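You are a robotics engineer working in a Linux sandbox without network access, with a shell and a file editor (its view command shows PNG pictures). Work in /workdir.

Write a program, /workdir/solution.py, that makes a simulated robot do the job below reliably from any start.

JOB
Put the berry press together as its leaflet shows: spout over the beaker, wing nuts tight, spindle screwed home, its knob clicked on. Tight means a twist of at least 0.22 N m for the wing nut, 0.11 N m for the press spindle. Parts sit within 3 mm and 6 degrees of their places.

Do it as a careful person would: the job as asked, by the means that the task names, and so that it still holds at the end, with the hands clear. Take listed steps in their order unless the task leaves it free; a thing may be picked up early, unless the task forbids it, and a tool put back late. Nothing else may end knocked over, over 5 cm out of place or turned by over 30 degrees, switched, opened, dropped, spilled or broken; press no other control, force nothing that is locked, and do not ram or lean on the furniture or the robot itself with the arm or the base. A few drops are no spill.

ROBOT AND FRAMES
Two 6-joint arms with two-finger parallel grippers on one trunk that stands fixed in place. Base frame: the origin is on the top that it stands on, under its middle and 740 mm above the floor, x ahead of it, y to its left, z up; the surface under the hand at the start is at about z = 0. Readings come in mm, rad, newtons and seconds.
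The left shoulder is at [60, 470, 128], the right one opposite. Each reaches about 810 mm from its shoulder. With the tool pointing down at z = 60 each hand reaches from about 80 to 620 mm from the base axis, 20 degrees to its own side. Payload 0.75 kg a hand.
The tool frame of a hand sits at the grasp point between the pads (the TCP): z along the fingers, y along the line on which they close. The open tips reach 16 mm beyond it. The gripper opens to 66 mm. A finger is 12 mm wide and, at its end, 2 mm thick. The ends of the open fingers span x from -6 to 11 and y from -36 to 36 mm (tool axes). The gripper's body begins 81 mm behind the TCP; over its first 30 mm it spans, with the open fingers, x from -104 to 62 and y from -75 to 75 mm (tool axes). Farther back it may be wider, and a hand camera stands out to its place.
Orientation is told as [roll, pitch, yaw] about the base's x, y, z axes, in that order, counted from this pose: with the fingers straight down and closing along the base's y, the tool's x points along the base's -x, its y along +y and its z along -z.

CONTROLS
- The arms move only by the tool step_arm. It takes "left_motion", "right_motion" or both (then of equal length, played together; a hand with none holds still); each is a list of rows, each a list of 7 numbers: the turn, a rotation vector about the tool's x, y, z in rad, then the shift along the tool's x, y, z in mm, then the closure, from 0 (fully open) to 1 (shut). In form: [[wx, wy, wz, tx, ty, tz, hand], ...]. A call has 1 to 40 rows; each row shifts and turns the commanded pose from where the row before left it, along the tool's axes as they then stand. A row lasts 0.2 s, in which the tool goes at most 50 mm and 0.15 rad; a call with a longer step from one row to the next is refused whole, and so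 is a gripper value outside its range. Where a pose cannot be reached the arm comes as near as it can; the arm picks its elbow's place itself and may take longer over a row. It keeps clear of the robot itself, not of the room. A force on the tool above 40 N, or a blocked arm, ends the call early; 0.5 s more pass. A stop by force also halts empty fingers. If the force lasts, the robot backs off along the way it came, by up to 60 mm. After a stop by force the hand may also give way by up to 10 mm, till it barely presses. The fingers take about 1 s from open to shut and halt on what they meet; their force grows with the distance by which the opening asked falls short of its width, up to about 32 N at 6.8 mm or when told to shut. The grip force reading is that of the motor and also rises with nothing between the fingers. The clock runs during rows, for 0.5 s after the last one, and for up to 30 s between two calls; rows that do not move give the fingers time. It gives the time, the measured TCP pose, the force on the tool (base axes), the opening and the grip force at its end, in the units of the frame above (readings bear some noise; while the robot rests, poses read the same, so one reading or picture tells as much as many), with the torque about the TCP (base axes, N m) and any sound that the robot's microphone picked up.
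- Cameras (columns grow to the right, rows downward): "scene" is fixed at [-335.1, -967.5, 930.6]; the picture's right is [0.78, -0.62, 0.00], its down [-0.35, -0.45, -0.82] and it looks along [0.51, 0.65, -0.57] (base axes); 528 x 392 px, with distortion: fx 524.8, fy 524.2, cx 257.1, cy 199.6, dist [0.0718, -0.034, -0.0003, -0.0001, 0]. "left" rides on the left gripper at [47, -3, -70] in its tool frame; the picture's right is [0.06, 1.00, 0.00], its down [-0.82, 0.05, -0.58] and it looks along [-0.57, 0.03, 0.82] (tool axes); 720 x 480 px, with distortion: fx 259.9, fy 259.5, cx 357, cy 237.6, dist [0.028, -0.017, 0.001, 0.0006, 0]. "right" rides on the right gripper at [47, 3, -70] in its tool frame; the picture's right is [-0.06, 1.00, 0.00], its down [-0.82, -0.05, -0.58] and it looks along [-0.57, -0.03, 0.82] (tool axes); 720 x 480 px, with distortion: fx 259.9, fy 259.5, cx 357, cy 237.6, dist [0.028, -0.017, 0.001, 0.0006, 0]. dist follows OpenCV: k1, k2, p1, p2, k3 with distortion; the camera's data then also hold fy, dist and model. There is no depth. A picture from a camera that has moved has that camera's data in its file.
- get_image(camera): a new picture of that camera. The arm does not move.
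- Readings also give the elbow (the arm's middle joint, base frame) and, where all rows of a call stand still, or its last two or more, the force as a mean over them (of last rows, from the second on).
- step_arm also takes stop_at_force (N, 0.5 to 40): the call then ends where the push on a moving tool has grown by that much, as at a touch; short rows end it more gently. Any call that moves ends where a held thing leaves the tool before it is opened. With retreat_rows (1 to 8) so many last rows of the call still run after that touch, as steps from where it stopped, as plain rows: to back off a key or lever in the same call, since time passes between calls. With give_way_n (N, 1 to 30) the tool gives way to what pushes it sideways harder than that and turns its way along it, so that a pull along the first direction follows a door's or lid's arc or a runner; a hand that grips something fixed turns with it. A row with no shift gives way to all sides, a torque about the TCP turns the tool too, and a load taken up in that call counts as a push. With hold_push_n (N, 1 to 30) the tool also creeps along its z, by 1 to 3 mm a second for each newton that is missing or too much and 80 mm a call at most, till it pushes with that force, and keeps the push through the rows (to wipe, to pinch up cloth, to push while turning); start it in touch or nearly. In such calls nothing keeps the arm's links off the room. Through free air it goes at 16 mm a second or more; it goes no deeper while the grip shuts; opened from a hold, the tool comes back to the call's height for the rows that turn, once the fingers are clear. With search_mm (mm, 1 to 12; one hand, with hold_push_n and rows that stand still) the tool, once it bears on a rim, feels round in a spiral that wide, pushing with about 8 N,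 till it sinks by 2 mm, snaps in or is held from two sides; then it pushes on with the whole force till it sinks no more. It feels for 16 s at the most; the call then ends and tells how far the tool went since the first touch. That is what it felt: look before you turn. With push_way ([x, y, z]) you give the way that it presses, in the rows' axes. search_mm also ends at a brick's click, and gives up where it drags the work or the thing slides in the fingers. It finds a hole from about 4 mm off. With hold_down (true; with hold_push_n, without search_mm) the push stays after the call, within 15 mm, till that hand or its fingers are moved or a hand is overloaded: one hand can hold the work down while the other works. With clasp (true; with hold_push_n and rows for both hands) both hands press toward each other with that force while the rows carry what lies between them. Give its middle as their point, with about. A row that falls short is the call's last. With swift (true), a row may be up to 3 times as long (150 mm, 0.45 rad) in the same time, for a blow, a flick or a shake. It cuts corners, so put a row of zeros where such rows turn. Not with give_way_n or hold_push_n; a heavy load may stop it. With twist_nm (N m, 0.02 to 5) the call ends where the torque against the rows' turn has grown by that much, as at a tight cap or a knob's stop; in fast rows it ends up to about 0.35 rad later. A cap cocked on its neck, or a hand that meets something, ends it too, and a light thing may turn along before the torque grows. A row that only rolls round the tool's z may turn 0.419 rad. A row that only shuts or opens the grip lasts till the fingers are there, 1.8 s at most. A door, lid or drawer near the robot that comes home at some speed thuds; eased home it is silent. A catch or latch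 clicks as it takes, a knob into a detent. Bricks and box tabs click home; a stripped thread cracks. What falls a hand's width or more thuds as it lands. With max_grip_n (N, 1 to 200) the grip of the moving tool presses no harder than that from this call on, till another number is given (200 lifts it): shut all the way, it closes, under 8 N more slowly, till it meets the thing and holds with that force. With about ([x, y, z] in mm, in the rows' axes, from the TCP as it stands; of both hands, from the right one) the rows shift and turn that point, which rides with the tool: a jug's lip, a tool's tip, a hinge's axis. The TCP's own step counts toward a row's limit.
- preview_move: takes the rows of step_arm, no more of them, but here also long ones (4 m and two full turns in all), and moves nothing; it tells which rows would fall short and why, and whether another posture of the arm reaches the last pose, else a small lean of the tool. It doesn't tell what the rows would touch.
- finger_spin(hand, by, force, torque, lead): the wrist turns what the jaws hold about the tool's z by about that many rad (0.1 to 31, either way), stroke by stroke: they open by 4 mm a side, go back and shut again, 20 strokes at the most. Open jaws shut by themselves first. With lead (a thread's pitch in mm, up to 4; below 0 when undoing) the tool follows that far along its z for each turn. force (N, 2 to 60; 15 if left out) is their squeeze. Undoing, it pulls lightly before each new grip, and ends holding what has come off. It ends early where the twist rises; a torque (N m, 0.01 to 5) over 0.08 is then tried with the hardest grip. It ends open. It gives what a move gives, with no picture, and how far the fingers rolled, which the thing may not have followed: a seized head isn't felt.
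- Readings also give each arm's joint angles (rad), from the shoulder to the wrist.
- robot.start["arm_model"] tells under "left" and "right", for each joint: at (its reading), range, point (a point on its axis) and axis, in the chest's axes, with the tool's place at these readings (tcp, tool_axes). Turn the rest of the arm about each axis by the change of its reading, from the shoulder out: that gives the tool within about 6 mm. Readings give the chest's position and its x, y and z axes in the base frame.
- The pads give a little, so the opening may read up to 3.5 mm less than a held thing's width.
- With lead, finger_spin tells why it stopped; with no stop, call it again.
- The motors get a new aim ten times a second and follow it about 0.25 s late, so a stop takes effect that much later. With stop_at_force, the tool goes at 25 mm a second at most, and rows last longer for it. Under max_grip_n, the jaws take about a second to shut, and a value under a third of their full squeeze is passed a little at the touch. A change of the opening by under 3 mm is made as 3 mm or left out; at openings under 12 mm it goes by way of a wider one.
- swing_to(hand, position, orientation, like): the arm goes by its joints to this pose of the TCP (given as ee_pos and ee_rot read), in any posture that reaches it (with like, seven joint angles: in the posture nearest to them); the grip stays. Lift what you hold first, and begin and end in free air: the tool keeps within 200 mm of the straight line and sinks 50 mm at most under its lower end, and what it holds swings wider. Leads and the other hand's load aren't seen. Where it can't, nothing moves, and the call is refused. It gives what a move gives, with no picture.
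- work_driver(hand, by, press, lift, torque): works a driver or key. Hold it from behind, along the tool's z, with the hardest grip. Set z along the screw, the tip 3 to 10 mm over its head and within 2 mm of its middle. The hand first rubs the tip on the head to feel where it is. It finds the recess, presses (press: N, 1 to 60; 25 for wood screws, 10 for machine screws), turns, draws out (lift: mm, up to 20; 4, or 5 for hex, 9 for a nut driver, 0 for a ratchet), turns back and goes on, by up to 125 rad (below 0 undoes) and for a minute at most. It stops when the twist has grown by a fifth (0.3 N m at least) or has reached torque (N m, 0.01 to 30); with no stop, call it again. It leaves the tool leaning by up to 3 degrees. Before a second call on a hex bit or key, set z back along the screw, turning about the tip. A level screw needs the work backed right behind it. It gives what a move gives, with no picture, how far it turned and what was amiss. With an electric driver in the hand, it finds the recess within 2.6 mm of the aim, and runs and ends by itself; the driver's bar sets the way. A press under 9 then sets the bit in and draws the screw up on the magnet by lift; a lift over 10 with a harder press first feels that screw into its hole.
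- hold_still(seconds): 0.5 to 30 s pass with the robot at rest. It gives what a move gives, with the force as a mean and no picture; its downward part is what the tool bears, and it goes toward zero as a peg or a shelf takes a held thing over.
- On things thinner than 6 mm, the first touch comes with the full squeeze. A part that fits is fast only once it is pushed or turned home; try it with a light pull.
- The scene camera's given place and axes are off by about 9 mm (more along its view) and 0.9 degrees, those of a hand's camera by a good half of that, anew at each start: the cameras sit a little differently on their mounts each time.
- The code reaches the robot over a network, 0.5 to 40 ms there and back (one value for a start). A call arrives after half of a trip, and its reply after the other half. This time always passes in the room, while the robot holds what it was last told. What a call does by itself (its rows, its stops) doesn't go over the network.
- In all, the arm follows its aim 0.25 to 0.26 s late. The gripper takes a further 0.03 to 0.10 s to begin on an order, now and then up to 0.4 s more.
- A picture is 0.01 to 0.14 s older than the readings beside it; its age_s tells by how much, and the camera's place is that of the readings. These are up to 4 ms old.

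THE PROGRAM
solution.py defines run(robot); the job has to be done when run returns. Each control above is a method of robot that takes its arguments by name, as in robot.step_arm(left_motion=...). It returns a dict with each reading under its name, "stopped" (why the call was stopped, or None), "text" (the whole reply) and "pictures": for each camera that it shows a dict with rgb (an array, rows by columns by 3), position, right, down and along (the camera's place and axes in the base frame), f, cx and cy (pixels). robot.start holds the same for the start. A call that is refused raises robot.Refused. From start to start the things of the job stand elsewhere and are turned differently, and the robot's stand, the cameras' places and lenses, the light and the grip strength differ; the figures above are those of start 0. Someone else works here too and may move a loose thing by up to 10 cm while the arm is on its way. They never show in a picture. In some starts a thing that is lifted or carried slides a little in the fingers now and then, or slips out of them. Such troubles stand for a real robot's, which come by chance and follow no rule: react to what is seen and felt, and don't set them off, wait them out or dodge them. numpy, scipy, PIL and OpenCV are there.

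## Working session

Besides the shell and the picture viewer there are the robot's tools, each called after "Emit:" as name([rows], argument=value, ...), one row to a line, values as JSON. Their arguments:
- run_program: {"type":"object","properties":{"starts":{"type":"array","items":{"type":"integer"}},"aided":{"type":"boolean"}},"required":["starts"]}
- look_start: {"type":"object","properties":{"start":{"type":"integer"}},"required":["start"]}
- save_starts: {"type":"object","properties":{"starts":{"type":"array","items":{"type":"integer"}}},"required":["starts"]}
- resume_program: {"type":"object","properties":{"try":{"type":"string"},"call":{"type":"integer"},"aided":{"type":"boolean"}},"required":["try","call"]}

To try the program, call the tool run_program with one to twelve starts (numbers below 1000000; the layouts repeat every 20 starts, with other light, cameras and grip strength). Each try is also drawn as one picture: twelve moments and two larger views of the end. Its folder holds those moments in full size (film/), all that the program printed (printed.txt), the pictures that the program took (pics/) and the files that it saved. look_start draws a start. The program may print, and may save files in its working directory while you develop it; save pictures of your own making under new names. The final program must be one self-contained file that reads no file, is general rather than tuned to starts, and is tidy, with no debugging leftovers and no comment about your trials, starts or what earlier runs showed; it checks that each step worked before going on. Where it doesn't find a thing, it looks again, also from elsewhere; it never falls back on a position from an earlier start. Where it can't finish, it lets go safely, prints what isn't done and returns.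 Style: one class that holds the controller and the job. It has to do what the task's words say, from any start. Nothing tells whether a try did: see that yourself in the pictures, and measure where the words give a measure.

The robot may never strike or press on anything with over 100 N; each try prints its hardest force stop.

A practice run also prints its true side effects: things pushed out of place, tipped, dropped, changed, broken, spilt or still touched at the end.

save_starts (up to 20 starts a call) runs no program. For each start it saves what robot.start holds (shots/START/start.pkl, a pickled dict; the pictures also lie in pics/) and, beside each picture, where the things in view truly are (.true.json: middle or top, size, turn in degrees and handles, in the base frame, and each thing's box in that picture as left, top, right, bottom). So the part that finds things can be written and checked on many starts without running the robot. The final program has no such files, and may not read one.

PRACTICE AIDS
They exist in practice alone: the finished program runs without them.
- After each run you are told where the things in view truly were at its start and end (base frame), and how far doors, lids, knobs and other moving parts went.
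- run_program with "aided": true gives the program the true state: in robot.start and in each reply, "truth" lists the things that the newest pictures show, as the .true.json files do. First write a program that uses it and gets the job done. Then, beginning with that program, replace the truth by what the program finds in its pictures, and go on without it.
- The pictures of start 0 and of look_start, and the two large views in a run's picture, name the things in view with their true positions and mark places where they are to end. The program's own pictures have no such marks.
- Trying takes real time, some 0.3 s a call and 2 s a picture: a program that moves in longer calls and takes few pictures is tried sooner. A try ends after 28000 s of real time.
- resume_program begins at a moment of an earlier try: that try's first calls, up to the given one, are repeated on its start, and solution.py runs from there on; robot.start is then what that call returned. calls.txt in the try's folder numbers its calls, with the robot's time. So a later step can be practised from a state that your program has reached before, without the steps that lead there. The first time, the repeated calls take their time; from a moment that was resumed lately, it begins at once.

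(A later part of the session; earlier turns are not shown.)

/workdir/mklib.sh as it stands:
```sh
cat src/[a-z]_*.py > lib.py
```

```bash
cd /workdir && cat src/g_plan.py; cat dev.py; cat mkdev.sh lg.sh
```

```text
    # ------------------------------------------------------------ planning

    def bodies(self, without=()):
        return [(thing.shape, thing.pose) for thing in self.things.values()
                if thing.pose is not None and not any(thing is other for other in without)]

    def room(self, without=()):
        """A distance grid of all that can be hit. Table and board lie a little lower in it, so
        that the fingertips may come close to them."""
        cell, origin, size = 4.0, np.array([-100, -660, -12.0]), np.array([220, 330, 115])
        grid = np.tile(np.minimum(origin[2] + cell * np.arange(size[2]) + SUNK, 80).astype(np.float32), (*size[:2], 1))
        for body, T in self.bodies(without) + [(self.shapes["robot"], pose())]:
            T = shifted(T, -SUNK * Z) if body is self.shapes["board"] else T
            skin = apply(T, body.skin)
            low = np.clip((skin.min(0) - 56 - origin) // cell, 0, size).astype(int)
            high = np.clip((skin.max(0) + 60 - origin) // cell, 0, size).astype(int)
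            part = grid[low[0]:high[0], low[1]:high[1], low[2]:high[2]]
            nodes = origin + cell * (low + np.indices(part.shape).reshape(3, -1).T)
            np.minimum(part, distance_to(body, apply(inv(T), nodes)).reshape(part.shape), out=part)
        return Record(grid=grid, origin=origin, cell=cell)

    def finger_points(self, opening):
        one = self.shapes["finger"].skin + opening / 2 * Y
        return np.vstack([one, one * [1, -1, 1]])

    def hand_points(self, opening, load=None):
        """Points on the hand and what it holds, each with the extra room that it needs."""
        fingers, palm = self.finger_points(opening), self.shapes["palm"].skin
        parts = [np.c_[fingers, np.clip((10 - fingers[:, 2]) / 40, 0, 1)], np.c_[palm, np.ones(len(palm))]]
        if load is not None:
            parts.append(np.c_[apply(load.in_hand, load.shape.skin), np.zeros(len(load.shape.skin))])
        return np.vstack(parts)

    def above_support(self, T, opening, body, at):
        """The tool pose, raised if need be so that the fingertips clear what a body lies on."""
        board = self.things["board"]

        def height(points):
            local = apply(inv(board.pose), points)
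            return min(local[:, 2].min(), distance_to(board.shape, local).min())

        free = height(apply(T, self.finger_points(opening))) - np.clip(height(apply(at, body.skin)), -5, 5)
        return shifted(T, max(1.2 - free, 0) * Z)

    def clearance(self, room, arm, path, hand):
        """The least distance of the hand and the forearm from the room along a path."""
        points = []
        for q in path:
            T, _, joints = chain(arm.shoulder, q)
            points += [np.c_[apply(T, hand[:, :3]), hand[:, 3]], np.c_[np.linspace(*joints[2:4], 8), np.full(8, 38)]]
        points = np.vstack(points)
        return (np.minimum(distance_to(room, points[:, :3]), points[:, 2] + SUNK) - points[:, 3]).min()

    def route(self, arm, end, room):
        """A free path to the given joint angles: direct, or by way of raised postures."""
        hand, start = self.hand_points(self.width(arm), arm.held), arm.goal
        near = [self.clearance(room, arm, [q], hand) - 1.5 for q in (start, end)]

        def free(a, b):
            path = self.sweep(arm, a, b, 0.6)
            for q in path[len(path) // 2:] + path[:len(path) // 2]:
                need = min(ROUTE_MARGIN, *(room_there + 60 * abs(q - there).max() for room_there, there in zip(near, (start, end))))
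                if self.clearance(room, arm, [q], hand) < need:
                    return False
            return True

        def raised(q, by):
            T = chain(arm.shoulder, q)[0]
            inward = unit((arm.shoulder - T[:3, 3]) * [1, 1, 0])
            for back in (0, 30, 60, 100, 150):
                q_up, spare = joints_for(arm.shoulder, shifted(T, by * Z + back * inward))
                if spare > 10:
                    break
            return np.clip(q_up, JOINT_LOW, JOINT_HIGH)

        def detours():
            yield []
            for by in (40, 90, 150, 220):
                yield from ([raised((start + end) / 2, by)], [raised(start, by)], [raised(end, by)],
                            [raised(start, by), raised(end, by)])
            random = np.random.default_rng(0)
            for _ in range(200):
                yield [raised(q + random.normal(0, 0.2, 6), random.uniform(30, 250)) for q in (start, end)]

        for stops in detours():
            legs = list(zip([start] + stops, stops + [end]))
            if all(free(a, b) for a, b in legs):
                return [q for a, b in legs for q in self.sweep(arm, a, b)]
        raise Trouble(f"no free way for the {arm.name} arm")

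    def travel(self, arm, end, room=None):
        """Takes the arm to a posture, where what it had learnt about its last one no longer holds."""
        arm.lead, arm.noise, arm.doubt = np.zeros((2, 6)), np.zeros(6), POSTURE_DOUBT
        self.follow(arm, self.route(arm, end, room or self.room([arm.held])))

    def go(self, arm, T):
        """Takes the tool to a pose, with the other arm out of the way."""
        q, spare = joints_for(arm.shoulder, T)
        if spare < 0:
            raise Trouble(f"the {arm.name} arm cannot reach that far")
        room = self.room([arm.held])
        for other in self.arms:
            if other is not arm:
                self.park(other)
        self.travel(arm, q, room)

    def park(self, arm):
        if abs(arm.goal - SURVEY[0] * arm.signs).max() > 0.1:
            self.travel(arm, SURVEY[0] * arm.signs)

    def holds(self, kind):
        """The poses that the tool can have in a part's frame while it holds the part."""
        for spot, lean, side in product(KINDS[kind].grips, range(-150, 151, 5), (1, -1)):
            if lean % 10 and abs(lean) > 45:
                continue
            y, z = side * spot.across, turn(lean * DEG * spot.across) @ spot.down
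            T = pose(spot.at + spot.depth * z, np.c_[np.cross(y, z), y, z]) @ pose(-TIPS)
            if all(distance_to(self.shapes[kind], apply(T, self.finger_points(w))).min() > least
                   for w, least in ((spot.width + 1, -1.5), (min(spot.width + 10, OPEN), 0.8))):
                yield Record(tool=T, width=spot.width, cost=spot.cost)

    def access(self, arm, site, hold):
        """The best tool pose for a hold at a site, where the hand can come, close or open, and go.
        It comes or goes along its own axis with open fingers, and straight up with the part."""
        if (arm.name, id(hold)) in site.known:
            return site.known[arm.name, id(hold)]
        best = site.known[arm.name, id(hold)] = Record(cost=np.inf, tool=None)
        rated = []
        for T in site.poses @ hold.tool:
            if T[2, 2] > 0.01 or np.linalg.norm(T[:3, 3] - HAND_LENGTH * T[:3, 2] - arm.shoulder) > 600:
                continue
            stations = [joints_for(arm.shoulder, S) for S in (T, shifted(T, site.lift * Z), shifted(T, -BACK_OFF * T[:3, 2]))]
            cost = np.mean([reach_cost(*station) for station in stations]) + angle(T[:3, 2], -Z) ** 2
            if abs(np.ptp([q for q, _ in stations], axis=0)).max() < 1 and all(gap(T, S)[1] > 25 * DEG for S in site.avoid):
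                rated.append((cost, T, [q for q, _ in stations]))
        hand = self.hand_points(min(hold.width + 2 * site.play, OPEN))
        for cost, T, (there, above, behind) in sorted(rated, key=lambda item: item[0]):
            if cost >= best.cost:
                break
            free = self.clearance(site.room, arm, [there], hand)
            if free >= MARGIN:
                free = min(free, self.clearance(site.room, arm, [above, behind, (there + above) / 2, (there + behind) / 2], hand))
            cost += 2 * max(0, 1 - (free - MARGIN) / 9) ** 2
            if free >= MARGIN and cost < best.cost:
                best.cost, best.tool = cost, T
        return best

    def plan_move(self, holds, source, target, limit=np.inf):
        """The best arm and hold to take a part from one site to another, or None."""
        def least_cost(hold):
            return hold.cost + sum(np.arccos(np.clip((-site.poses[:, 2] @ hold.tool[:, 2]).max(), -1, 1)) ** 2
                                   for site in (source, target))

        best = None
        for hold, arm in product(sorted(holds, key=least_cost), self.arms):
            if least_cost(hold) >= limit:
                break
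            if self.access(arm, max(source, target, key=lambda site: len(site.known)), hold).cost + hold.cost < limit:
                pick, place = self.access(arm, source, hold), self.access(arm, target, hold)
                if hold.cost + pick.cost + place.cost < limit:
                    limit, grip = hold.cost + pick.cost + place.cost, inv(source.at) @ pick.tool
                    best = Record(arm=arm, width=hold.width, cost=limit, grip=grip, end=place.tool @ inv(grip), halfway=False)
        return best

    def free_spots(self, thing, count=6):
        """Places on the board with the most room for a thing."""
        board = self.things["board"]
        half = board.shape.high[:2] - thing.shape.radius - 10
        spots = apply(board.pose, list(product(*(np.arange(-h, h, 10) for h in half), [BOARD_TOP])))
        free = np.min([distance_to(body, apply(inv(T), spots + 10 * Z))
                       for body, T in self.bodies([thing, board]) + [(self.shapes["robot"], pose())]], 0)
        chosen = []
        while len(chosen) < count and free.max() > thing.shape.radius + 12:
            chosen.append(spots[free.argmax()])
            free = free * (np.linalg.norm(spots - chosen[-1], axis=1) > 80)
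        return chosen

    def plan_for(self, thing, seat, now=None):
        """How to get a part to its seat. Where no good hold serves both ends, it is first put down halfway.
        Given the room as it is now, the part is only brought to a place from which it can be taken later."""
        kind, room, holds = KINDS[thing.kind], self.room([thing]), list(self.holds(thing.kind))

        def site(at, yaws, room, play=PICK_PLAY, lift=PICK_LIFT, avoid=()):
            poses = np.array([at @ pose(rot=turn(a * Z)) for a in yaws])
            return Record(at=at, poses=poses, room=room, play=play, lift=lift, avoid=avoid, known={})

        source = site(thing.pose, kind.pick_yaws, now.room if now else room, avoid=thing.tried[-3:])
        target = site(self.seat_pose(seat), kind.yaws, room, PLACE_PLAY, seat.lift)
        best = None if now else self.plan_move(holds, source, target)
        limit = (best.cost if best else 12) - REGRIP_COST
        easiest = limit > 0 and min(hold.cost + self.access(arm, source, hold).cost for hold, arm in product(holds, self.arms))
        for spot, tip, yaw in product(now.spots if now else self.free_spots(thing), kind.rests, ROUND[::3]):
            if easiest >= limit:
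                break
            at = resting(thing.shape, turn(yaw * Z) @ turn(tip * DEG * X), spot)
            second = self.plan_move(holds, site(at, kind.pick_yaws, room), target, limit - easiest)
            first = second and self.plan_move(holds, source, site(at, kind.pick_yaws, source.room), limit - second.cost)
            if first:
                best, limit = first, first.cost + second.cost
                best.cost, best.halfway = limit + REGRIP_COST, True
        return best

    def plan_early(self, thing):
        """How to move a part now that the growing press would put out of reach; None if there is no need."""
        now = Record(room=self.room([thing]), spots=self.free_spots(thing))
        poses, plan = [part.pose for part in self.things.values()], None
        for seat in SEATS:
            if seat.kind == thing.kind:
                later = self.plan_for(thing, seat)
                plan = self.plan_for(thing, seat, now) if later is None or later.cost > 4 else None
                break
            if not self.things[seat.kind].base:
                self.things[seat.kind].pose = self.seat_pose(seat)
        for part, T in zip(self.things.values(), poses):
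            part.pose = T
        return plan


# ======== development harness
import pickle,os,sys,time,traceback,builtins
np.set_printoptions(precision=1,suppress=True,linewidth=200)
LOG=open('log.txt','a');OBS=open('obs.pkl','ab')
def P(*a): builtins.print(*a,file=LOG,flush=True)
def print(*a): P('!!',*a);builtins.print(*a)
TN={'board':'board','leaflet':'leaflet','stand':'press stand','beaker':'beaker','pan':'pan','disc':'disc','basket':'basket','plate':'plate','bar':'cross bar','nut':'wing nut','spindle':'press spindle','knob':'knob','block':'block'}
class Proxy:
    def __init__(s,robot,n=0): s.r=robot;s.start=robot.start;s.Refused=robot.Refused;s.n=n;s.truth=robot.start.get('truth');s.f=open('replies.txt','a')
    def __getattr__(s,k):
        def f(**a):
            r=getattr(s.r,k)(**a);s.n+=1
            if k=='get_image': s.truth=r.get('truth')
            h=a.get('hand') or ('left' if 'left_motion' in a else 'right')
            d={x:(len(y) if x.endswith('motion') else y) for x,y in a.items() if x not in('position','orientation','like')}
            extra=[l for l in r['text'].split('\n') if not l.startswith(('left','right','chest','time_s'))] if k!='get_image' else ''
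            builtins.print(s.n,k,d,r.get('time_s'),r.get(h+'_ee_pos'),r.get(h+'_ee_rot'),'F',r.get(h+'_ft_force'),'T',r.get(h+'_wrist_torque'),'w',r.get(h+'_width'),r.get(h+'_gripper_force'),extra,file=s.f,flush=True)
            extra=[l for l in extra if not l.startswith(('truth','picture','stops so far'))]
            if extra: P('  #',s.n,str(extra)[:160])
            return r
        return f
def draw(job,view,things):
    im=view.rgb[...,::-1].copy()
    for th in things:
        if th.pose is None: continue
        e=job.edges_of(view,th,3)
        if not len(e.local): continue
        for x,a in zip(e.pixels,edge_equations(view,e,th.pose,1)[2]): cv2.circle(im,(int(x[0]*16),int(x[1]*16)),12,(0,255,0) if a>.4 else (255,0,255),-1,cv2.LINE_AA,4)
    return im
def centre(th): return apply(th.pose,{'stand':[0,-30,99.5],'pan':[0,-15,10.5],'knob':[0,0,11.5]}.get(th.kind,th.shape.middle))
class Dev(PressJob):
    def true(s,th):
        T=[t for t in s.robot.truth or [] if t['name'].endswith(TN[th.kind])]
        return min(T,key=lambda t:np.linalg.norm(centre(th)-t['centre'])) if T else None
    def snapshot(s):
        d={k:v for k,v in vars(s).items() if k not in('robot','shapes','matches','reading')}
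        d['reading']={k:v for k,v in s.reading.items() if k not in('pictures','truth','arm_model')}
        for t in s.things.values(): t.shape=None
        b=pickle.dumps(d)
        for t in s.things.values(): t.shape=s.shapes[t.kind]
        return b
    def observe(s,arm,th,spread,at_press=False):
        before=s.snapshot();t0=time.time()
        try: v=super().observe(arm,th,spread,at_press)
        finally: pickle.dump((s.robot.n,before,arm.name,th.name,spread,at_press,s.robot.truth),OBS);OBS.flush()
        st=s.things['stand'];f=sys._getframe(1)
        who=f.f_code.co_name+('<'+f.f_back.f_code.co_name if f.f_code.co_name in('offset','height_on_stand') else '')
        line=f"{s.robot.n} t{s.reading['time_s']:.0f} {arm.name[0]} {who} {th.name} sc {th.score:.2f}/{th.evidence:.0f} w{s.width(arm):.1f}"
        t=s.true(th)
        if at_press:
            D=inv(s.seat_pose(s.seat))@th.pose;line+=f" off {D[:3,3]} tilt {angle(D[:3,2],Z)/DEG:.1f} yaw {np.arctan2(D[1,0],D[0,0])/DEG:.0f} | st {st.score:.2f}/{st.evidence:.0f}"
            u=s.true(st)
            if t and u: line+=f" err {(centre(th)-centre(st)-np.subtract(t['centre'],u['centre']))@st.pose[:3,:3]} tilt {t['tilt']}"
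        else:
            line+=f" at {centre(th)} tilt {angle(th.pose[:3,2],Z)/DEG:.1f}"
            if t: line+=f" err {centre(th)-t['centre']} tilt {t['tilt']}"
        if arm.held: D=arm.plan.grip@th.in_hand;line+=f" slid {np.linalg.norm(apply(th.in_hand,th.shape.middle)-apply(inv(arm.plan.grip),th.shape.middle)):.1f}mm {gap(D,pose())[1]/DEG:.1f}deg"
        P(line+f' {time.time()-t0:.1f}s');cv2.imwrite(f'o{s.robot.n:04d}.jpg',draw(s,v,[th]+[p for p in s.things.values() if at_press and (p.base or p is st)]),[1,88]);return v
    def find(s,th,views,*a):
        t=time.time();r=super().find(th,views,*a);P('find',th.name,f'{r:.2f} {time.time()-t:.0f}s',None if th.pose is None else (centre(th),round(angle(th.pose[:3,2],Z)/DEG)));return r
    def take(s,th,p):
        P('plan',p.arm.name,f'cost {p.cost:.2f} w {p.width} pick lean {angle((th.pose@p.grip)[:3,2],-Z)/DEG:.0f} place lean {angle((p.end@p.grip)[:3,2],-Z)/DEG:.0f} halfway {p.halfway}');return super().take(th,p)
    def twist(s,arm,T,rows,torque):
        q=s.joints(arm)[5];r=super().twist(arm,T,rows,torque);P(f'   twist {torque} {r} {q/DEG:.0f}->{s.joints(arm)[5]/DEG:.0f} w {s.width(arm)} tz {s.tool(arm)[:3,2]@s.reading[arm.name+"_wrist_torque"]:.2f} err',s.tool(arm)[:3,3]-T[:3,3]);return r
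    seat=SEATS[0]
    def persist(s,step,subject):
        if step.__name__=='assemble': s.seat=subject;s.save([x is subject for x in SEATS].index(True))
        return super().persist(step,subject)
    def save(s,tag):
        pickle.dump((s.robot.n,pickle.loads(s.snapshot())),open(f'state_{tag}.pkl','wb'))
        P('== state',tag,s.seat.kind,'call',s.robot.n,'real',round(time.time()-T0))
T0=time.time()
def run(robot):
    try:
        if not RESUME: return Dev(Proxy(robot)).run()
        n,d=pickle.load(open(f'/workdir/runs/{RESUME[0]}/state_{RESUME[1]}.pkl','rb'));job=Dev.__new__(Dev);vars(job).update(d);job.robot=Proxy(robot,n);job.shapes=make_shapes();job.reading=robot.start;job.matches=[]
        for t in job.things.values():
            t.shape=job.shapes[t.kind]
            if t.base: t.seat=next(x for x in SEATS if x.kind==t.kind and (x.at==t.seat.at).all())
        for a in job.arms: job.sync(a)
        for seat in SEATS[RESUME[1]:RESUME[2]]: job.persist(job.assemble,seat)
        job.withdraw()
    except Exception: P(traceback.format_exc());raise
    finally: P('real',round(time.time()-T0))
#!/bin/sh
# usage: mkdev.sh [run first last]
sh /workdir/mklib.sh; cd /workdir; cat lib.py dev.py > solution.py
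if [ -n "$1" ]; then echo "RESUME=('$1',$2,$3)" >> solution.py; else echo "RESUME=None" >> solution.py; fi
python3 -m py_compile solution.py
#!/bin/sh
# lg.sh run from to : log lines between states
grep -v "^find" runs/$1/log.txt | awk "/== state $2 /{f=1} /== state $3 /{f=0} f" | sed 's/offset<//; s/height_on_stand<//; s/other nut/nut2/; s/ [0-9.]*s$//; s/; the commanded pose is now the measured one//; s/  */ /g; s/\[ /[/g' | cut -c1-${4:-170}
```

```bash
cd /workdir && cat src/e_vision.py src/i_find.py
```

```text
# ---------------------------------------------------------------- pictures

def new_view(picture, **state):
    """A picture freed of distortion, with the state of the arm that took it."""
    K = np.array([[picture["f"], 0, picture["cx"]], [0, picture["fy"], picture["cy"]], [0, 0, 1]])
    rgb = np.ascontiguousarray(picture["rgb"], np.uint8)
    maps = cv2.initUndistortRectifyMap(K, np.array(picture["dist"], float), None, K, rgb.shape[1::-1], cv2.CV_32FC1)
    rgb = cv2.remap(rgb, *maps, cv2.INTER_LANCZOS4, borderMode=cv2.BORDER_REPLICATE)
    contrast = contrast_image(rgb)
    return Record(rgb=rgb, contrast=contrast, hue=hue_image(rgb), edges=edge_field(contrast), focal=np.diag(K)[:2], centre=K[:2, 2],
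                  size=np.array(rgb.shape[1::-1]), **state)


def project(view, points):
    """Pixels and depths of base-frame points, and which of them lie in the picture."""
    p = apply(inv(view.camera), points)
    depth = np.maximum(p[:, 2], 1)
    pixels = p[:, :2] / depth[:, None] * view.focal + view.centre
    return pixels, depth, (depth > 5) & (pixels > 4).all(1) & (pixels < view.size - 5).all(1)


def rays(view, pixels):
    """Unit rays in the camera's frame."""
    return unit(np.c_[(pixels - view.centre) / view.focal, np.ones(len(pixels))])


def sampled(image, pixels):
    return cv2.remap(image, pixels.astype(np.float32), None, cv2.INTER_LINEAR)


def free_pixels(view, bodies, level):
    """A mask of the pixels whose rays come down to a level without meeting the fingers or the bodies."""
    coarse = view.size // 6
    pixels = (np.indices(coarse[::-1]).reshape(2, -1).T[:, ::-1] + 0.5) * view.size / coarse
    eye, ways = view.camera[:3, 3], rays(view, pixels) @ view.camera[:3, :3].T
    ends = eye + ways * np.minimum((eye[2] - level) / np.maximum(-ways[:, 2:], 1e-3), 1000)
    blocked = hidden(ends, eye, view.fingers + bodies).reshape(coarse[::-1]).astype(np.float32)
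    return cv2.resize(blocked, tuple(view.size)) < 0.05


def contrast_image(rgb):
    """Brightness and two colour differences; colour counts for more, since shadows have none."""
    r, g, b = np.moveaxis(rgb.astype(np.float32), 2, 0)
    return cv2.GaussianBlur(np.dstack([(r + g + b) / 3, 1.3 * (r - g), (r + g) / 2 - b]), (0, 0), 0.6)


def facing(body, T, eye):
    """The indices of the samples that make an edge as seen from the eye."""
    s = body.samples
    to_eye = unit(apply(inv(T), eye) - s[:, :3])
    f1, f2 = (s[:, 6:9] * to_eye).sum(1), (s[:, 9:12] * to_eye).sum(1)
    return np.flatnonzero((f1 * f2 < 0) | ((s[:, 13] > 0) & (np.minimum(f1, f2) > 0.05)))


def outline(view, body, T, others=(), spacing=3.0):
    """The edge samples of a shape that a view should show."""
    s, eye = body.samples, view.camera[:3, 3]
    index = facing(body, T, eye)
    points = apply(T, s[index, :3])
    pixels, depth, seen = project(view, points)
    along = project(view, points + 0.05 * s[index, 3:6] @ T[:3, :3].T)[0] - pixels
    length = 20 * np.linalg.norm(along, axis=1) * s[index, 12]
    stride = np.maximum(1, spacing // np.maximum(length, 0.5)).astype(int)
    seen &= index % stride == 0
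    seen[seen] = ~hidden(points[seen], eye, [(body, T), *others])
    return Record(local=s[index[seen], :3], pixels=pixels[seen], normals=unit(along[seen]) @ [[0, 1], [-1, 0]],
                  weight=np.minimum(length * stride / 4, 1.5)[seen])


def find_edges(view, edges, reach, keep=4):
    """Adds the strongest colour steps across each sample: their offsets (px) and strengths (0 to 1)."""
    n = len(edges.pixels)
    edges.offsets, edges.strength = np.zeros((n, keep)), np.zeros((n, keep))
    if not n:
        return edges
    s = np.arange(-reach - 1, reach + 1.01, 0.5)
    across = edges.pixels[:, None] + s[:, None] * edges.normals[:, None]
    side = (edges.normals @ [[0, 1], [-1, 0]])[:, None]
    colours = sum(cv2.remap(view.contrast, (across + k * side).astype(np.float32), None, cv2.INTER_CUBIC,
                            borderMode=cv2.BORDER_REPLICATE) for k in (-1.5, 0, 1.5)) / 3
    step = np.linalg.norm(colours[:, 2:] - colours[:, :-2], axis=2)
    before, here, after = step[:, :-2], step[:, 1:-1], step[:, 2:]
    strength = np.where((here >= before) & (here > after), np.maximum(here - 2, 0) / (here + 4), 0)
    offsets = s[2:-2] + 0.25 * (before - after) / np.minimum(before - 2 * here + after, -1e-6)
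    best = np.argsort(-strength * np.exp(-0.5 * (s[2:-2] / reach) ** 2), axis=1)[:, :keep]
    edges.offsets, edges.strength = np.take_along_axis(offsets, best, 1), np.take_along_axis(strength, best, 1)
    return edges


def edge_equations(view, edges, T, sigma):
    """Normal equations for a twist of the shape against the camera, and how well its edges agree."""
    points = apply(T, edges.local)
    pixels, depth, _ = project(view, points)
    errors = edges.offsets - ((pixels - edges.pixels) * edges.normals).sum(1)[:, None]
    likely = edges.strength ** 2 * np.exp(-0.5 * (errors / sigma) ** 2)
    total = likely.sum(1)
    error = (likely * errors).sum(1) / (total + 1e-9)
    weight = edges.weight * total / (total + 0.12) / (0.7 + 0.25 * sigma ** 2)
    p = apply(inv(view.camera), points)
    slope = np.c_[edges.normals, -(edges.normals * p[:, :2]).sum(1) / depth] * (view.focal[0] / depth)[:, None]
    slope = slope @ view.camera[:3, :3].T
    J = np.c_[np.cross(points, slope), slope]
    agreement = (edges.strength * np.exp(-0.5 * (errors / 0.9) ** 2)).max(1, initial=0)
    return J.T @ (weight[:, None] * J), J.T @ (weight * error), agreement


def best_fit(view, edges, motions, spread, starts):
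    """How much of each motion brings edge samples, given in the base frame, best onto the picture's
    edges. Fits from many starts, since parallel edges are easily taken for one another."""
    random, near, best = np.random.default_rng(0), edges.local.mean(0), None
    for k in range(starts):
        x = random.normal(0, spread) * (k > 0) if k < 0.7 * starts else best.x + random.normal(0, spread / 2)
        for sigma in (5, 2.5, 1.2):
            edges.pixels = project(view, apply(twisted(pose(), motions @ x, near), edges.local))[0]
            find_edges(view, edges, int(2 * sigma + 2))
            for _ in range(2):
                H, g, agreement = edge_equations(view, edges, twisted(pose(), motions @ x, near), sigma)
                x = x + np.linalg.solve(motions.T @ H @ motions + np.diag(spread ** -2.0), motions.T @ g - x / spread ** 2)
        rating = edges.weight @ agreement / (edges.weight.sum() + 20) - 0.004 * np.sum((x / spread) ** 2) - 0.01 * (k > 0)
        if best is None or rating > best.rating:
            best = Record(rating=rating, x=x)
    return best.x


def edge_field(contrast):
    """Per pixel: the strength of a thin edge, and that times the cosine and sine of twice its direction."""
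    dx, dy = (cv2.Sobel(contrast, cv2.CV_32F, *order, scale=1 / 8) for order in ((1, 0), (0, 1)))
    strongest = (dx * dx + dy * dy).argmax(2)[..., None]
    dx, dy = (np.take_along_axis(d, strongest, 2)[..., 0] for d in (dx, dy))
    step, twice = np.hypot(dx, dy), 2 * np.arctan2(dx, -dy)
    thin = cv2.Canny((20 * dx).astype(np.int16), (20 * dy).astype(np.int16), 50, 90, L2gradient=True) > 0
    strength = thin * np.maximum(step - 2, 0) / (step + 4)
    return np.dstack([strength, strength * np.cos(twice), strength * np.sin(twice)]).astype(np.float32)


def hue_image(rgb):
    logs = np.log(cv2.GaussianBlur(rgb, (0, 0), 1).astype(np.float32) + 8)
    return logs[..., :2] - logs[..., 1:]


def colour_fit(hue, colour):
    """How well hues fit a colour, which glare may have paled."""
    colour = np.array(colour, np.float32)
    share = np.clip(hue @ colour / (colour @ colour), 0.7, 1.4)[..., None]
    return np.exp(-0.5 * ((hue - share * colour) ** 2).sum(-1) / float(0.05 + 0.1 * np.linalg.norm(colour)) ** 2)


def edge_votes(view, field, body, T, shifts, most=70):
    """For each shift of a shape: the edge strength along its edges, and their length in free pixels."""
    eye, rot = view.camera[:3, 3], view.camera[:3, :3]
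    s = body.samples[facing(body, T, eye)]
    s = s[np.searchsorted(np.cumsum(s[:, 12]), (np.arange(most) + 0.5) / most * s[:, 12].sum())]
    s = s[~hidden(apply(T, s[:, :3]), eye, [(body, T)])]
    if not len(s):
        return np.zeros((2, len(shifts)))
    x, y, z = ((shifts @ rot).T[:, :, None] + apply(inv(view.camera) @ T, s[:, :3]).T[:, None]).astype(np.float32)
    tx, ty, tz = (s[:, 3:6] @ T[:3, :3].T @ rot).T.astype(np.float32)
    z = np.maximum(z, 1)
    x, y = x / z, y / z
    du, dv = tx - tz * x, ty - tz * y
    found = sampled(field, np.dstack([x, y]) * view.focal + view.centre)
    length = np.hypot(du, dv) + 1e-6
    weight = length * np.minimum(300 / z, 1.5)
    votes = (found[..., 1] * (du * du - dv * dv) + found[..., 2] * 2 * du * dv) / length ** 2
    return np.array([(weight * np.minimum(votes, 0.7)).sum(1), (weight * found[..., 0]).sum(1)]) / len(s)


def features(view):
    """Rays and descriptors of the picture's spots that are not on the fingers."""
    sift = cv2.SIFT_create(2500, contrastThreshold=0.015, enable_precise_upscale=True)
    spots, descriptors = sift.detectAndCompute(cv2.cvtColor(view.rgb, cv2.COLOR_RGB2GRAY),
                                               free_pixels(view, [], 0).astype(np.uint8))
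    return rays(view, np.array([spot.pt for spot in spots])), np.sqrt(descriptors / descriptors.sum(1, keepdims=True))


def shared_rays(first, second):
    """Pairs of rays that two pictures' features have in common."""
    (a, da), (b, db) = first, second
    likeness = da @ db.T
    rows, best = np.arange(len(a)), likeness.argmax(1)
    top, mutual = likeness[rows, best], likeness.argmax(0)[best] == rows
    likeness[rows, best] = 0
    good = mutual & (1 - top < 0.55 * (1 - likeness.max(1)))
    a, b = a[good], b[best[good]]
    if len(a) < 12:
        return a[:0], b[:0]
    fitting = cv2.findEssentialMat(a[:, :2] / a[:, 2:], b[:, :2] / b[:, 2:], np.eye(3), cv2.RANSAC, 0.999, 0.005)[1]
    keep = np.flatnonzero(fitting) if fitting is not None and fitting.sum() >= 12 else rows[:0]
    keep = keep[::len(keep) // 100 + 1]
    return a[keep], b[keep]


def ray_equations(match, sigma):
    """Normal equations for a twist of the first camera that makes shared rays meet."""
    A, B = match.first.camera, match.second.camera
    a, b, base = match.a @ A[:3, :3].T, match.b @ B[:3, :3].T, A[:3, 3] - B[:3, 3]
    scale = match.first.focal[0] / np.linalg.norm(np.c_[np.cross(base, a), np.cross(base, b)], axis=1)
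    normal = np.cross(a, b)
    error = normal @ base * scale
    J = np.c_[np.cross(A[:3, 3], normal) + np.cross(a, np.cross(b, base)), normal] * scale[:, None]
    weight = 1 / (0.4 * sigma ** 2 + error ** 2)
    return J.T @ (weight[:, None] * J), -J.T @ (weight * error)


def doubt(degrees, mm, yaw=None, height=None):
    """How far a thing may be turned and shifted from where it is taken to be."""
    return np.array([degrees * DEG, degrees * DEG, (degrees if yaw is None else yaw) * DEG,
                     mm, mm, mm if height is None else height])

    # ------------------------------------------------------------ finding

    def calibrate(self, views):
        """Fits the joint offsets and camera mounts so that the rays to shared features meet."""
        spots, self.matches = [features(view) for view in views], []
        for (first, a), (second, b) in combinations(zip(views, spots), 2):
            if first.camera[:3, 2] @ second.camera[:3, 2] > 0.3:
                a, b = shared_rays(a, b)
                if len(a):
                    self.matches.append(Record(first=first, second=second, a=a, b=b))
        self.adjust(views, [], (20, 10, 5, 2, 1, 0.8), self.matches, noise=0.1 * DEG)

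    def mask(self, views, thing, level):
        """Marks the pixels in which nothing else that is known stands above a level."""
        others = self.bodies([thing, self.things["board"]]) + [(self.shapes["robot"], pose())]
        for view in views:
            view.free = free_pixels(view, others, level)

    def balance_colours(self, views):
        """Finds each camera's colour cast from the grey board."""
        board = self.things["board"]
        top = apply(board.pose, board.shape.skin[board.shape.normals[:, 2] > 0.9])
        for arm in self.arms:
            hues = []
            for view in (view for view in views if view.arm is arm):
                pixels, _, seen = project(view, top)
                u, v = pixels[seen].astype(int).T
                hues.append(view.hue[v, u][view.free[v, u]])
            arm.cast = (np.median(np.vstack(hues), 0) - BOARD_HUE).astype(np.float32)

    def likely_spots(self, thing, views, count):
        """Places on the table where the views show the thing's colour among short edges."""
        grid = np.stack(np.meshgrid(np.arange(40, 700, 6.0), np.arange(-640, 640, 6.0), [BOARD_TOP + 8], indexing="ij"), -1)[:, :, 0]
        total, weights = np.zeros(grid.shape[:2]), np.full(grid.shape[:2], 0.5)
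        for view in views:
            blurred = cv2.GaussianBlur(view.edges, (0, 0), 5)
            busy = np.sqrt(np.maximum(blurred[..., 0] - 0.9 * np.hypot(blurred[..., 1], blurred[..., 2]), 0))
            likely = cv2.GaussianBlur(colour_fit(view.hue - view.arm.cast, LOOKS[thing.kind].colour) * busy * view.free, (0, 0), 2)
            pixels, depth, seen = project(view, grid.reshape(-1, 3))
            found = sampled(np.dstack([likely, view.free.astype(np.float32)]), pixels.reshape(*total.shape, 2))
            weight = (seen * np.minimum(300 / depth, 1.3) ** 2).reshape(total.shape)
            total += weight * found[..., 0]
            weights += weight * found[..., 1]
        rating = ndimage.gaussian_filter(total / weights, thing.shape.radius / 11)
        peaks = np.flatnonzero(rating == ndimage.maximum_filter(rating, 7))
        peaks = peaks[np.argsort(-rating.ravel()[peaks])[:count]]
        return grid.reshape(-1, 3)[peaks] * [1, 1, 0]

    def best_views(self, views, point, count):
        """The nearest views in which a point lies free."""
        def rating(view):
            pixels, depth, seen = project(view, [point])
            u, v = np.clip(pixels[0], 12, view.size - 13).astype(int)
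            return seen[0] * view.free[v - 12:v + 13, u - 12:u + 13].mean() / (depth[0] + 150)

        return sorted((view for view in views if rating(view)), key=rating, reverse=True)[:count]

    def search(self, thing, views, spot, reach, step, levels):
        """Tries the thing's likely orientations on a grid about a spot. Gives (votes, pose) for each."""
        shifts = np.array(list(product(*(np.arange(-r, r + 1, step) for r in reach), levels)))
        fields, board, turns = [], self.things["board"], LOOKS[thing.kind].turns
        for view in views:
            blur = np.clip(0.6 * step * view.focal[0] / np.linalg.norm(view.camera[:3, 3] - spot), 1.2, 6)
            field = 2.5 * blur * cv2.GaussianBlur(view.edges * view.free[..., None], (0, 0), blur)
            fields.append(np.dstack([view.free.astype(np.float32), field[..., 1:]]))
        if LOOKS[thing.kind].tilts:
            local = apply(inv(board.pose), spot)
            margins = board.shape.high[:2] - abs(local[:2])
            side = abs(margins).argmin()
            if abs(margins[side]) < thing.shape.radius + 20:
                axis = np.cross(Z, np.sign(local[side]) * board.pose[:3, side])
                turns = turns + [turn(tilt * DEG * axis) @ rot for tilt in LOOKS[thing.kind].tilts for rot in turns]
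        results = []
        for rot in turns:
            T = resting(thing.shape, rot, spot)
            votes, length = sum(edge_votes(view, field, thing.shape, T, shifts) for view, field in zip(views, fields))
            votes = votes / (length + 0.6 * length.max() + 0.2)
            results.append((votes.max(), shifted(T, shifts[votes.argmax()])))
        return sorted(results, key=lambda result: -result[0])

    def rate(self, thing, views):
        """Refines a guessed pose. Rates it by the edges that were found and by the colour within them."""
        colour = LOOKS[thing.kind].colour
        if colour:
            views = self.best_views(views, apply(thing.pose, thing.shape.middle), 6)
        self.adjust(views, [(thing, doubt(8, 6))], (5, 3, 2, 1.2, 0.8), noise=1e-6)
        skin, normals = apply(thing.pose, thing.shape.skin), thing.shape.normals @ thing.pose[:3, :3].T
        fits = [0.0]
        for view in views if colour else ():
            pixels, _, seen = project(view, skin)
            seen &= (normals * unit(view.camera[:3, 3] - skin)).sum(1) > 0.5
            u, v = pixels[seen].round().astype(int).T
            fits += list(colour_fit(view.hue[v, u] - view.arm.cast, colour)[view.free[v, u]])
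        return thing.score * (min(np.mean(fits) / 0.6, 1) if colour else 1)

    def find(self, thing, views, levels=(0, BOARD_TOP)):
        """Looks for a thing in the views, gives it the pose that fits best and returns its rating."""
        size, best, block = max(thing.shape.radius, 40), Record(rating=0, pose=None), self.things["block"]
        guesses = [] if thing.pose is None else [thing.pose]
        if thing.kind == "spindle" and block.pose is not None:
            guesses.append(block.pose @ pose(4 * Z))
        for thing.pose in guesses:
            self.mask(views, thing, apply(thing.pose, thing.shape.middle)[2])
            rating = self.rate(thing, views)
            if rating > GOOD_FIT - 0.05:
                return rating
        self.mask(views, thing, max(levels) + 3)

        def try_about(spot, near, reach, step):
            for votes, thing.pose in self.search(thing, near, spot * [1, 1, 0], reach, step, levels)[:4] if near else ():
                rating = self.rate(thing, views) if votes > 0.08 else 0
                if rating > best.rating:
                    best.rating, best.pose = rating, thing.pose

        if not LOOKS[thing.kind].colour:
            try_about(450 * X, views, (250, 500), 12)
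        else:
            for spot in self.likely_spots(thing, views, 12):
                try_about(spot, self.best_views(views, spot + 20 * Z, 4), (0.7 * size, 0.7 * size), max(size / 22, 3))
                if best.rating > GOOD_FIT:
                    break
            if best.rating:
                spot = apply(best.pose, thing.shape.middle)
                try_about(spot, self.best_views(views, spot, 5), (0.6 * size, 0.6 * size), max(size / 30, 2.5))
        thing.pose = best.pose
        return best.rating

    def survey(self, arms):
        """Pictures of the whole table, from those survey postures that are free."""
        room, views = self.room(), []
        for arm in arms:
            self.set_opening(arm, OPEN)
            for q in SURVEY * arm.signs:
                if self.clearance(room, arm, [q], self.hand_points(OPEN)) > ROUTE_MARGIN:
                    self.travel(arm, q, room)
                    views.append(self.look(arm))
            self.park(arm)
        return views

    def look_around(self, point, arms):
        """Nearer pictures of a point from several sides."""
        arm = min(arms, key=lambda arm: np.linalg.norm(arm.shoulder - point))
        room, hand, views = self.room(), self.hand_points(OPEN), []
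        self.set_opening(arm, OPEN)
        outward = unit((point - arm.shoulder) * [1, 1, 0])
        for ahead, aside in ((0.3, 0.45), (0.1, 0), (0.3, -0.45), (0.6, 0)):
            tilt, tools = ahead * np.cross(outward, Z) + aside * outward, []
            for yaw, far in product(ROUND, (190, 240, 290)):
                rot = turn(tilt) @ turn(yaw * Z) @ DOWN
                tools.append(pose(point - rot @ (arm.mount[:3, 3] + far * unit(Z - 0.18 * X)), rot))
            rated = [(reach_cost(*joints_for(arm.shoulder, T)) + T[2, 3] / 300, T) for T in tools]
            for cost, T in sorted(rated, key=lambda item: item[0]):
                q = joints_for(arm.shoulder, T)[0]
                if cost < np.inf and T[2, 3] > 125 and self.clearance(room, arm, [q], hand) > 2 * ROUTE_MARGIN:
                    self.go(arm, T)
                    views.append(self.look(arm))
                    break
        return views

    def anchor(self, views, without=()):
        """Corrects the views by the known things, and scores these."""
        known = [thing for thing in self.things.values()
                 if thing.pose is not None and thing.kind != "leaflet" and not any(thing is other for other in without)]
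        self.adjust(views, [(thing, doubt(0.05, 0.3)) for thing in known], (5, 3, 2, 1.2, 0.8), noise=0.2 * DEG)

    def locate(self, thing):
        """Finds a thing anew: from near where it was last, then all over the table."""
        arms, last = [arm for arm in self.arms if not arm.held], thing.pose
        mounted = [(part, inv(last) @ part.pose) for part in self.things.values() if part.base is thing]
        away = [thing] + [part for part, _ in mounted] + [arm.held for arm in self.arms]
        views = []
        for stage in range(3):
            if stage == 1 or last is None:
                views += self.survey(arms)
            else:
                views += self.look_around(apply(last, thing.shape.middle) * [1, 1, 0] + 20 * Z, arms)
            self.anchor(views, away)
            for part, _ in mounted:
                part.pose = None
            rating = self.find(thing, views, (0, BOARD_TOP, BASE_TOP))
            last = thing.pose = last if thing.pose is None else thing.pose
            for part, T in mounted:
                part.pose = thing.pose @ T
            if rating > FAIR_FIT:
                thing.lost = False
                return
        raise Trouble(f"the {thing.kind} was not found")

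    def take_stock(self):
        """Surveys the table, calibrates the arms and finds all things."""
        for arm in self.arms:
            self.sync(arm)
            T = self.goal(arm)
            self.slide(arm, shifted(T, 50 * Z + 40 * unit((arm.shoulder - T[:3, 3]) * [1, 1, 0])), free=False)
            self.follow(arm, self.sweep(arm, arm.goal, SURVEY[0] * arm.signs))
        views = self.survey(self.arms)
        self.calibrate(views)
        for thing in self.things.values():
            rating = self.find(thing, views, (0, BOARD_TOP) if LOOKS[thing.kind].colour else [0])
            if rating < FAIR_FIT:
                thing.pose = None
            if thing.kind == "board":
                if thing.pose is None:
                    raise Trouble("the board was not found")
                self.balance_colours(views)
        found = [(thing, doubt(2, 2)) for thing in self.things.values() if thing.pose is not None and thing.kind != "leaflet"]
        self.adjust(views, found, (2, 1.2, 0.8), self.matches, noise=0.1 * DEG)
```

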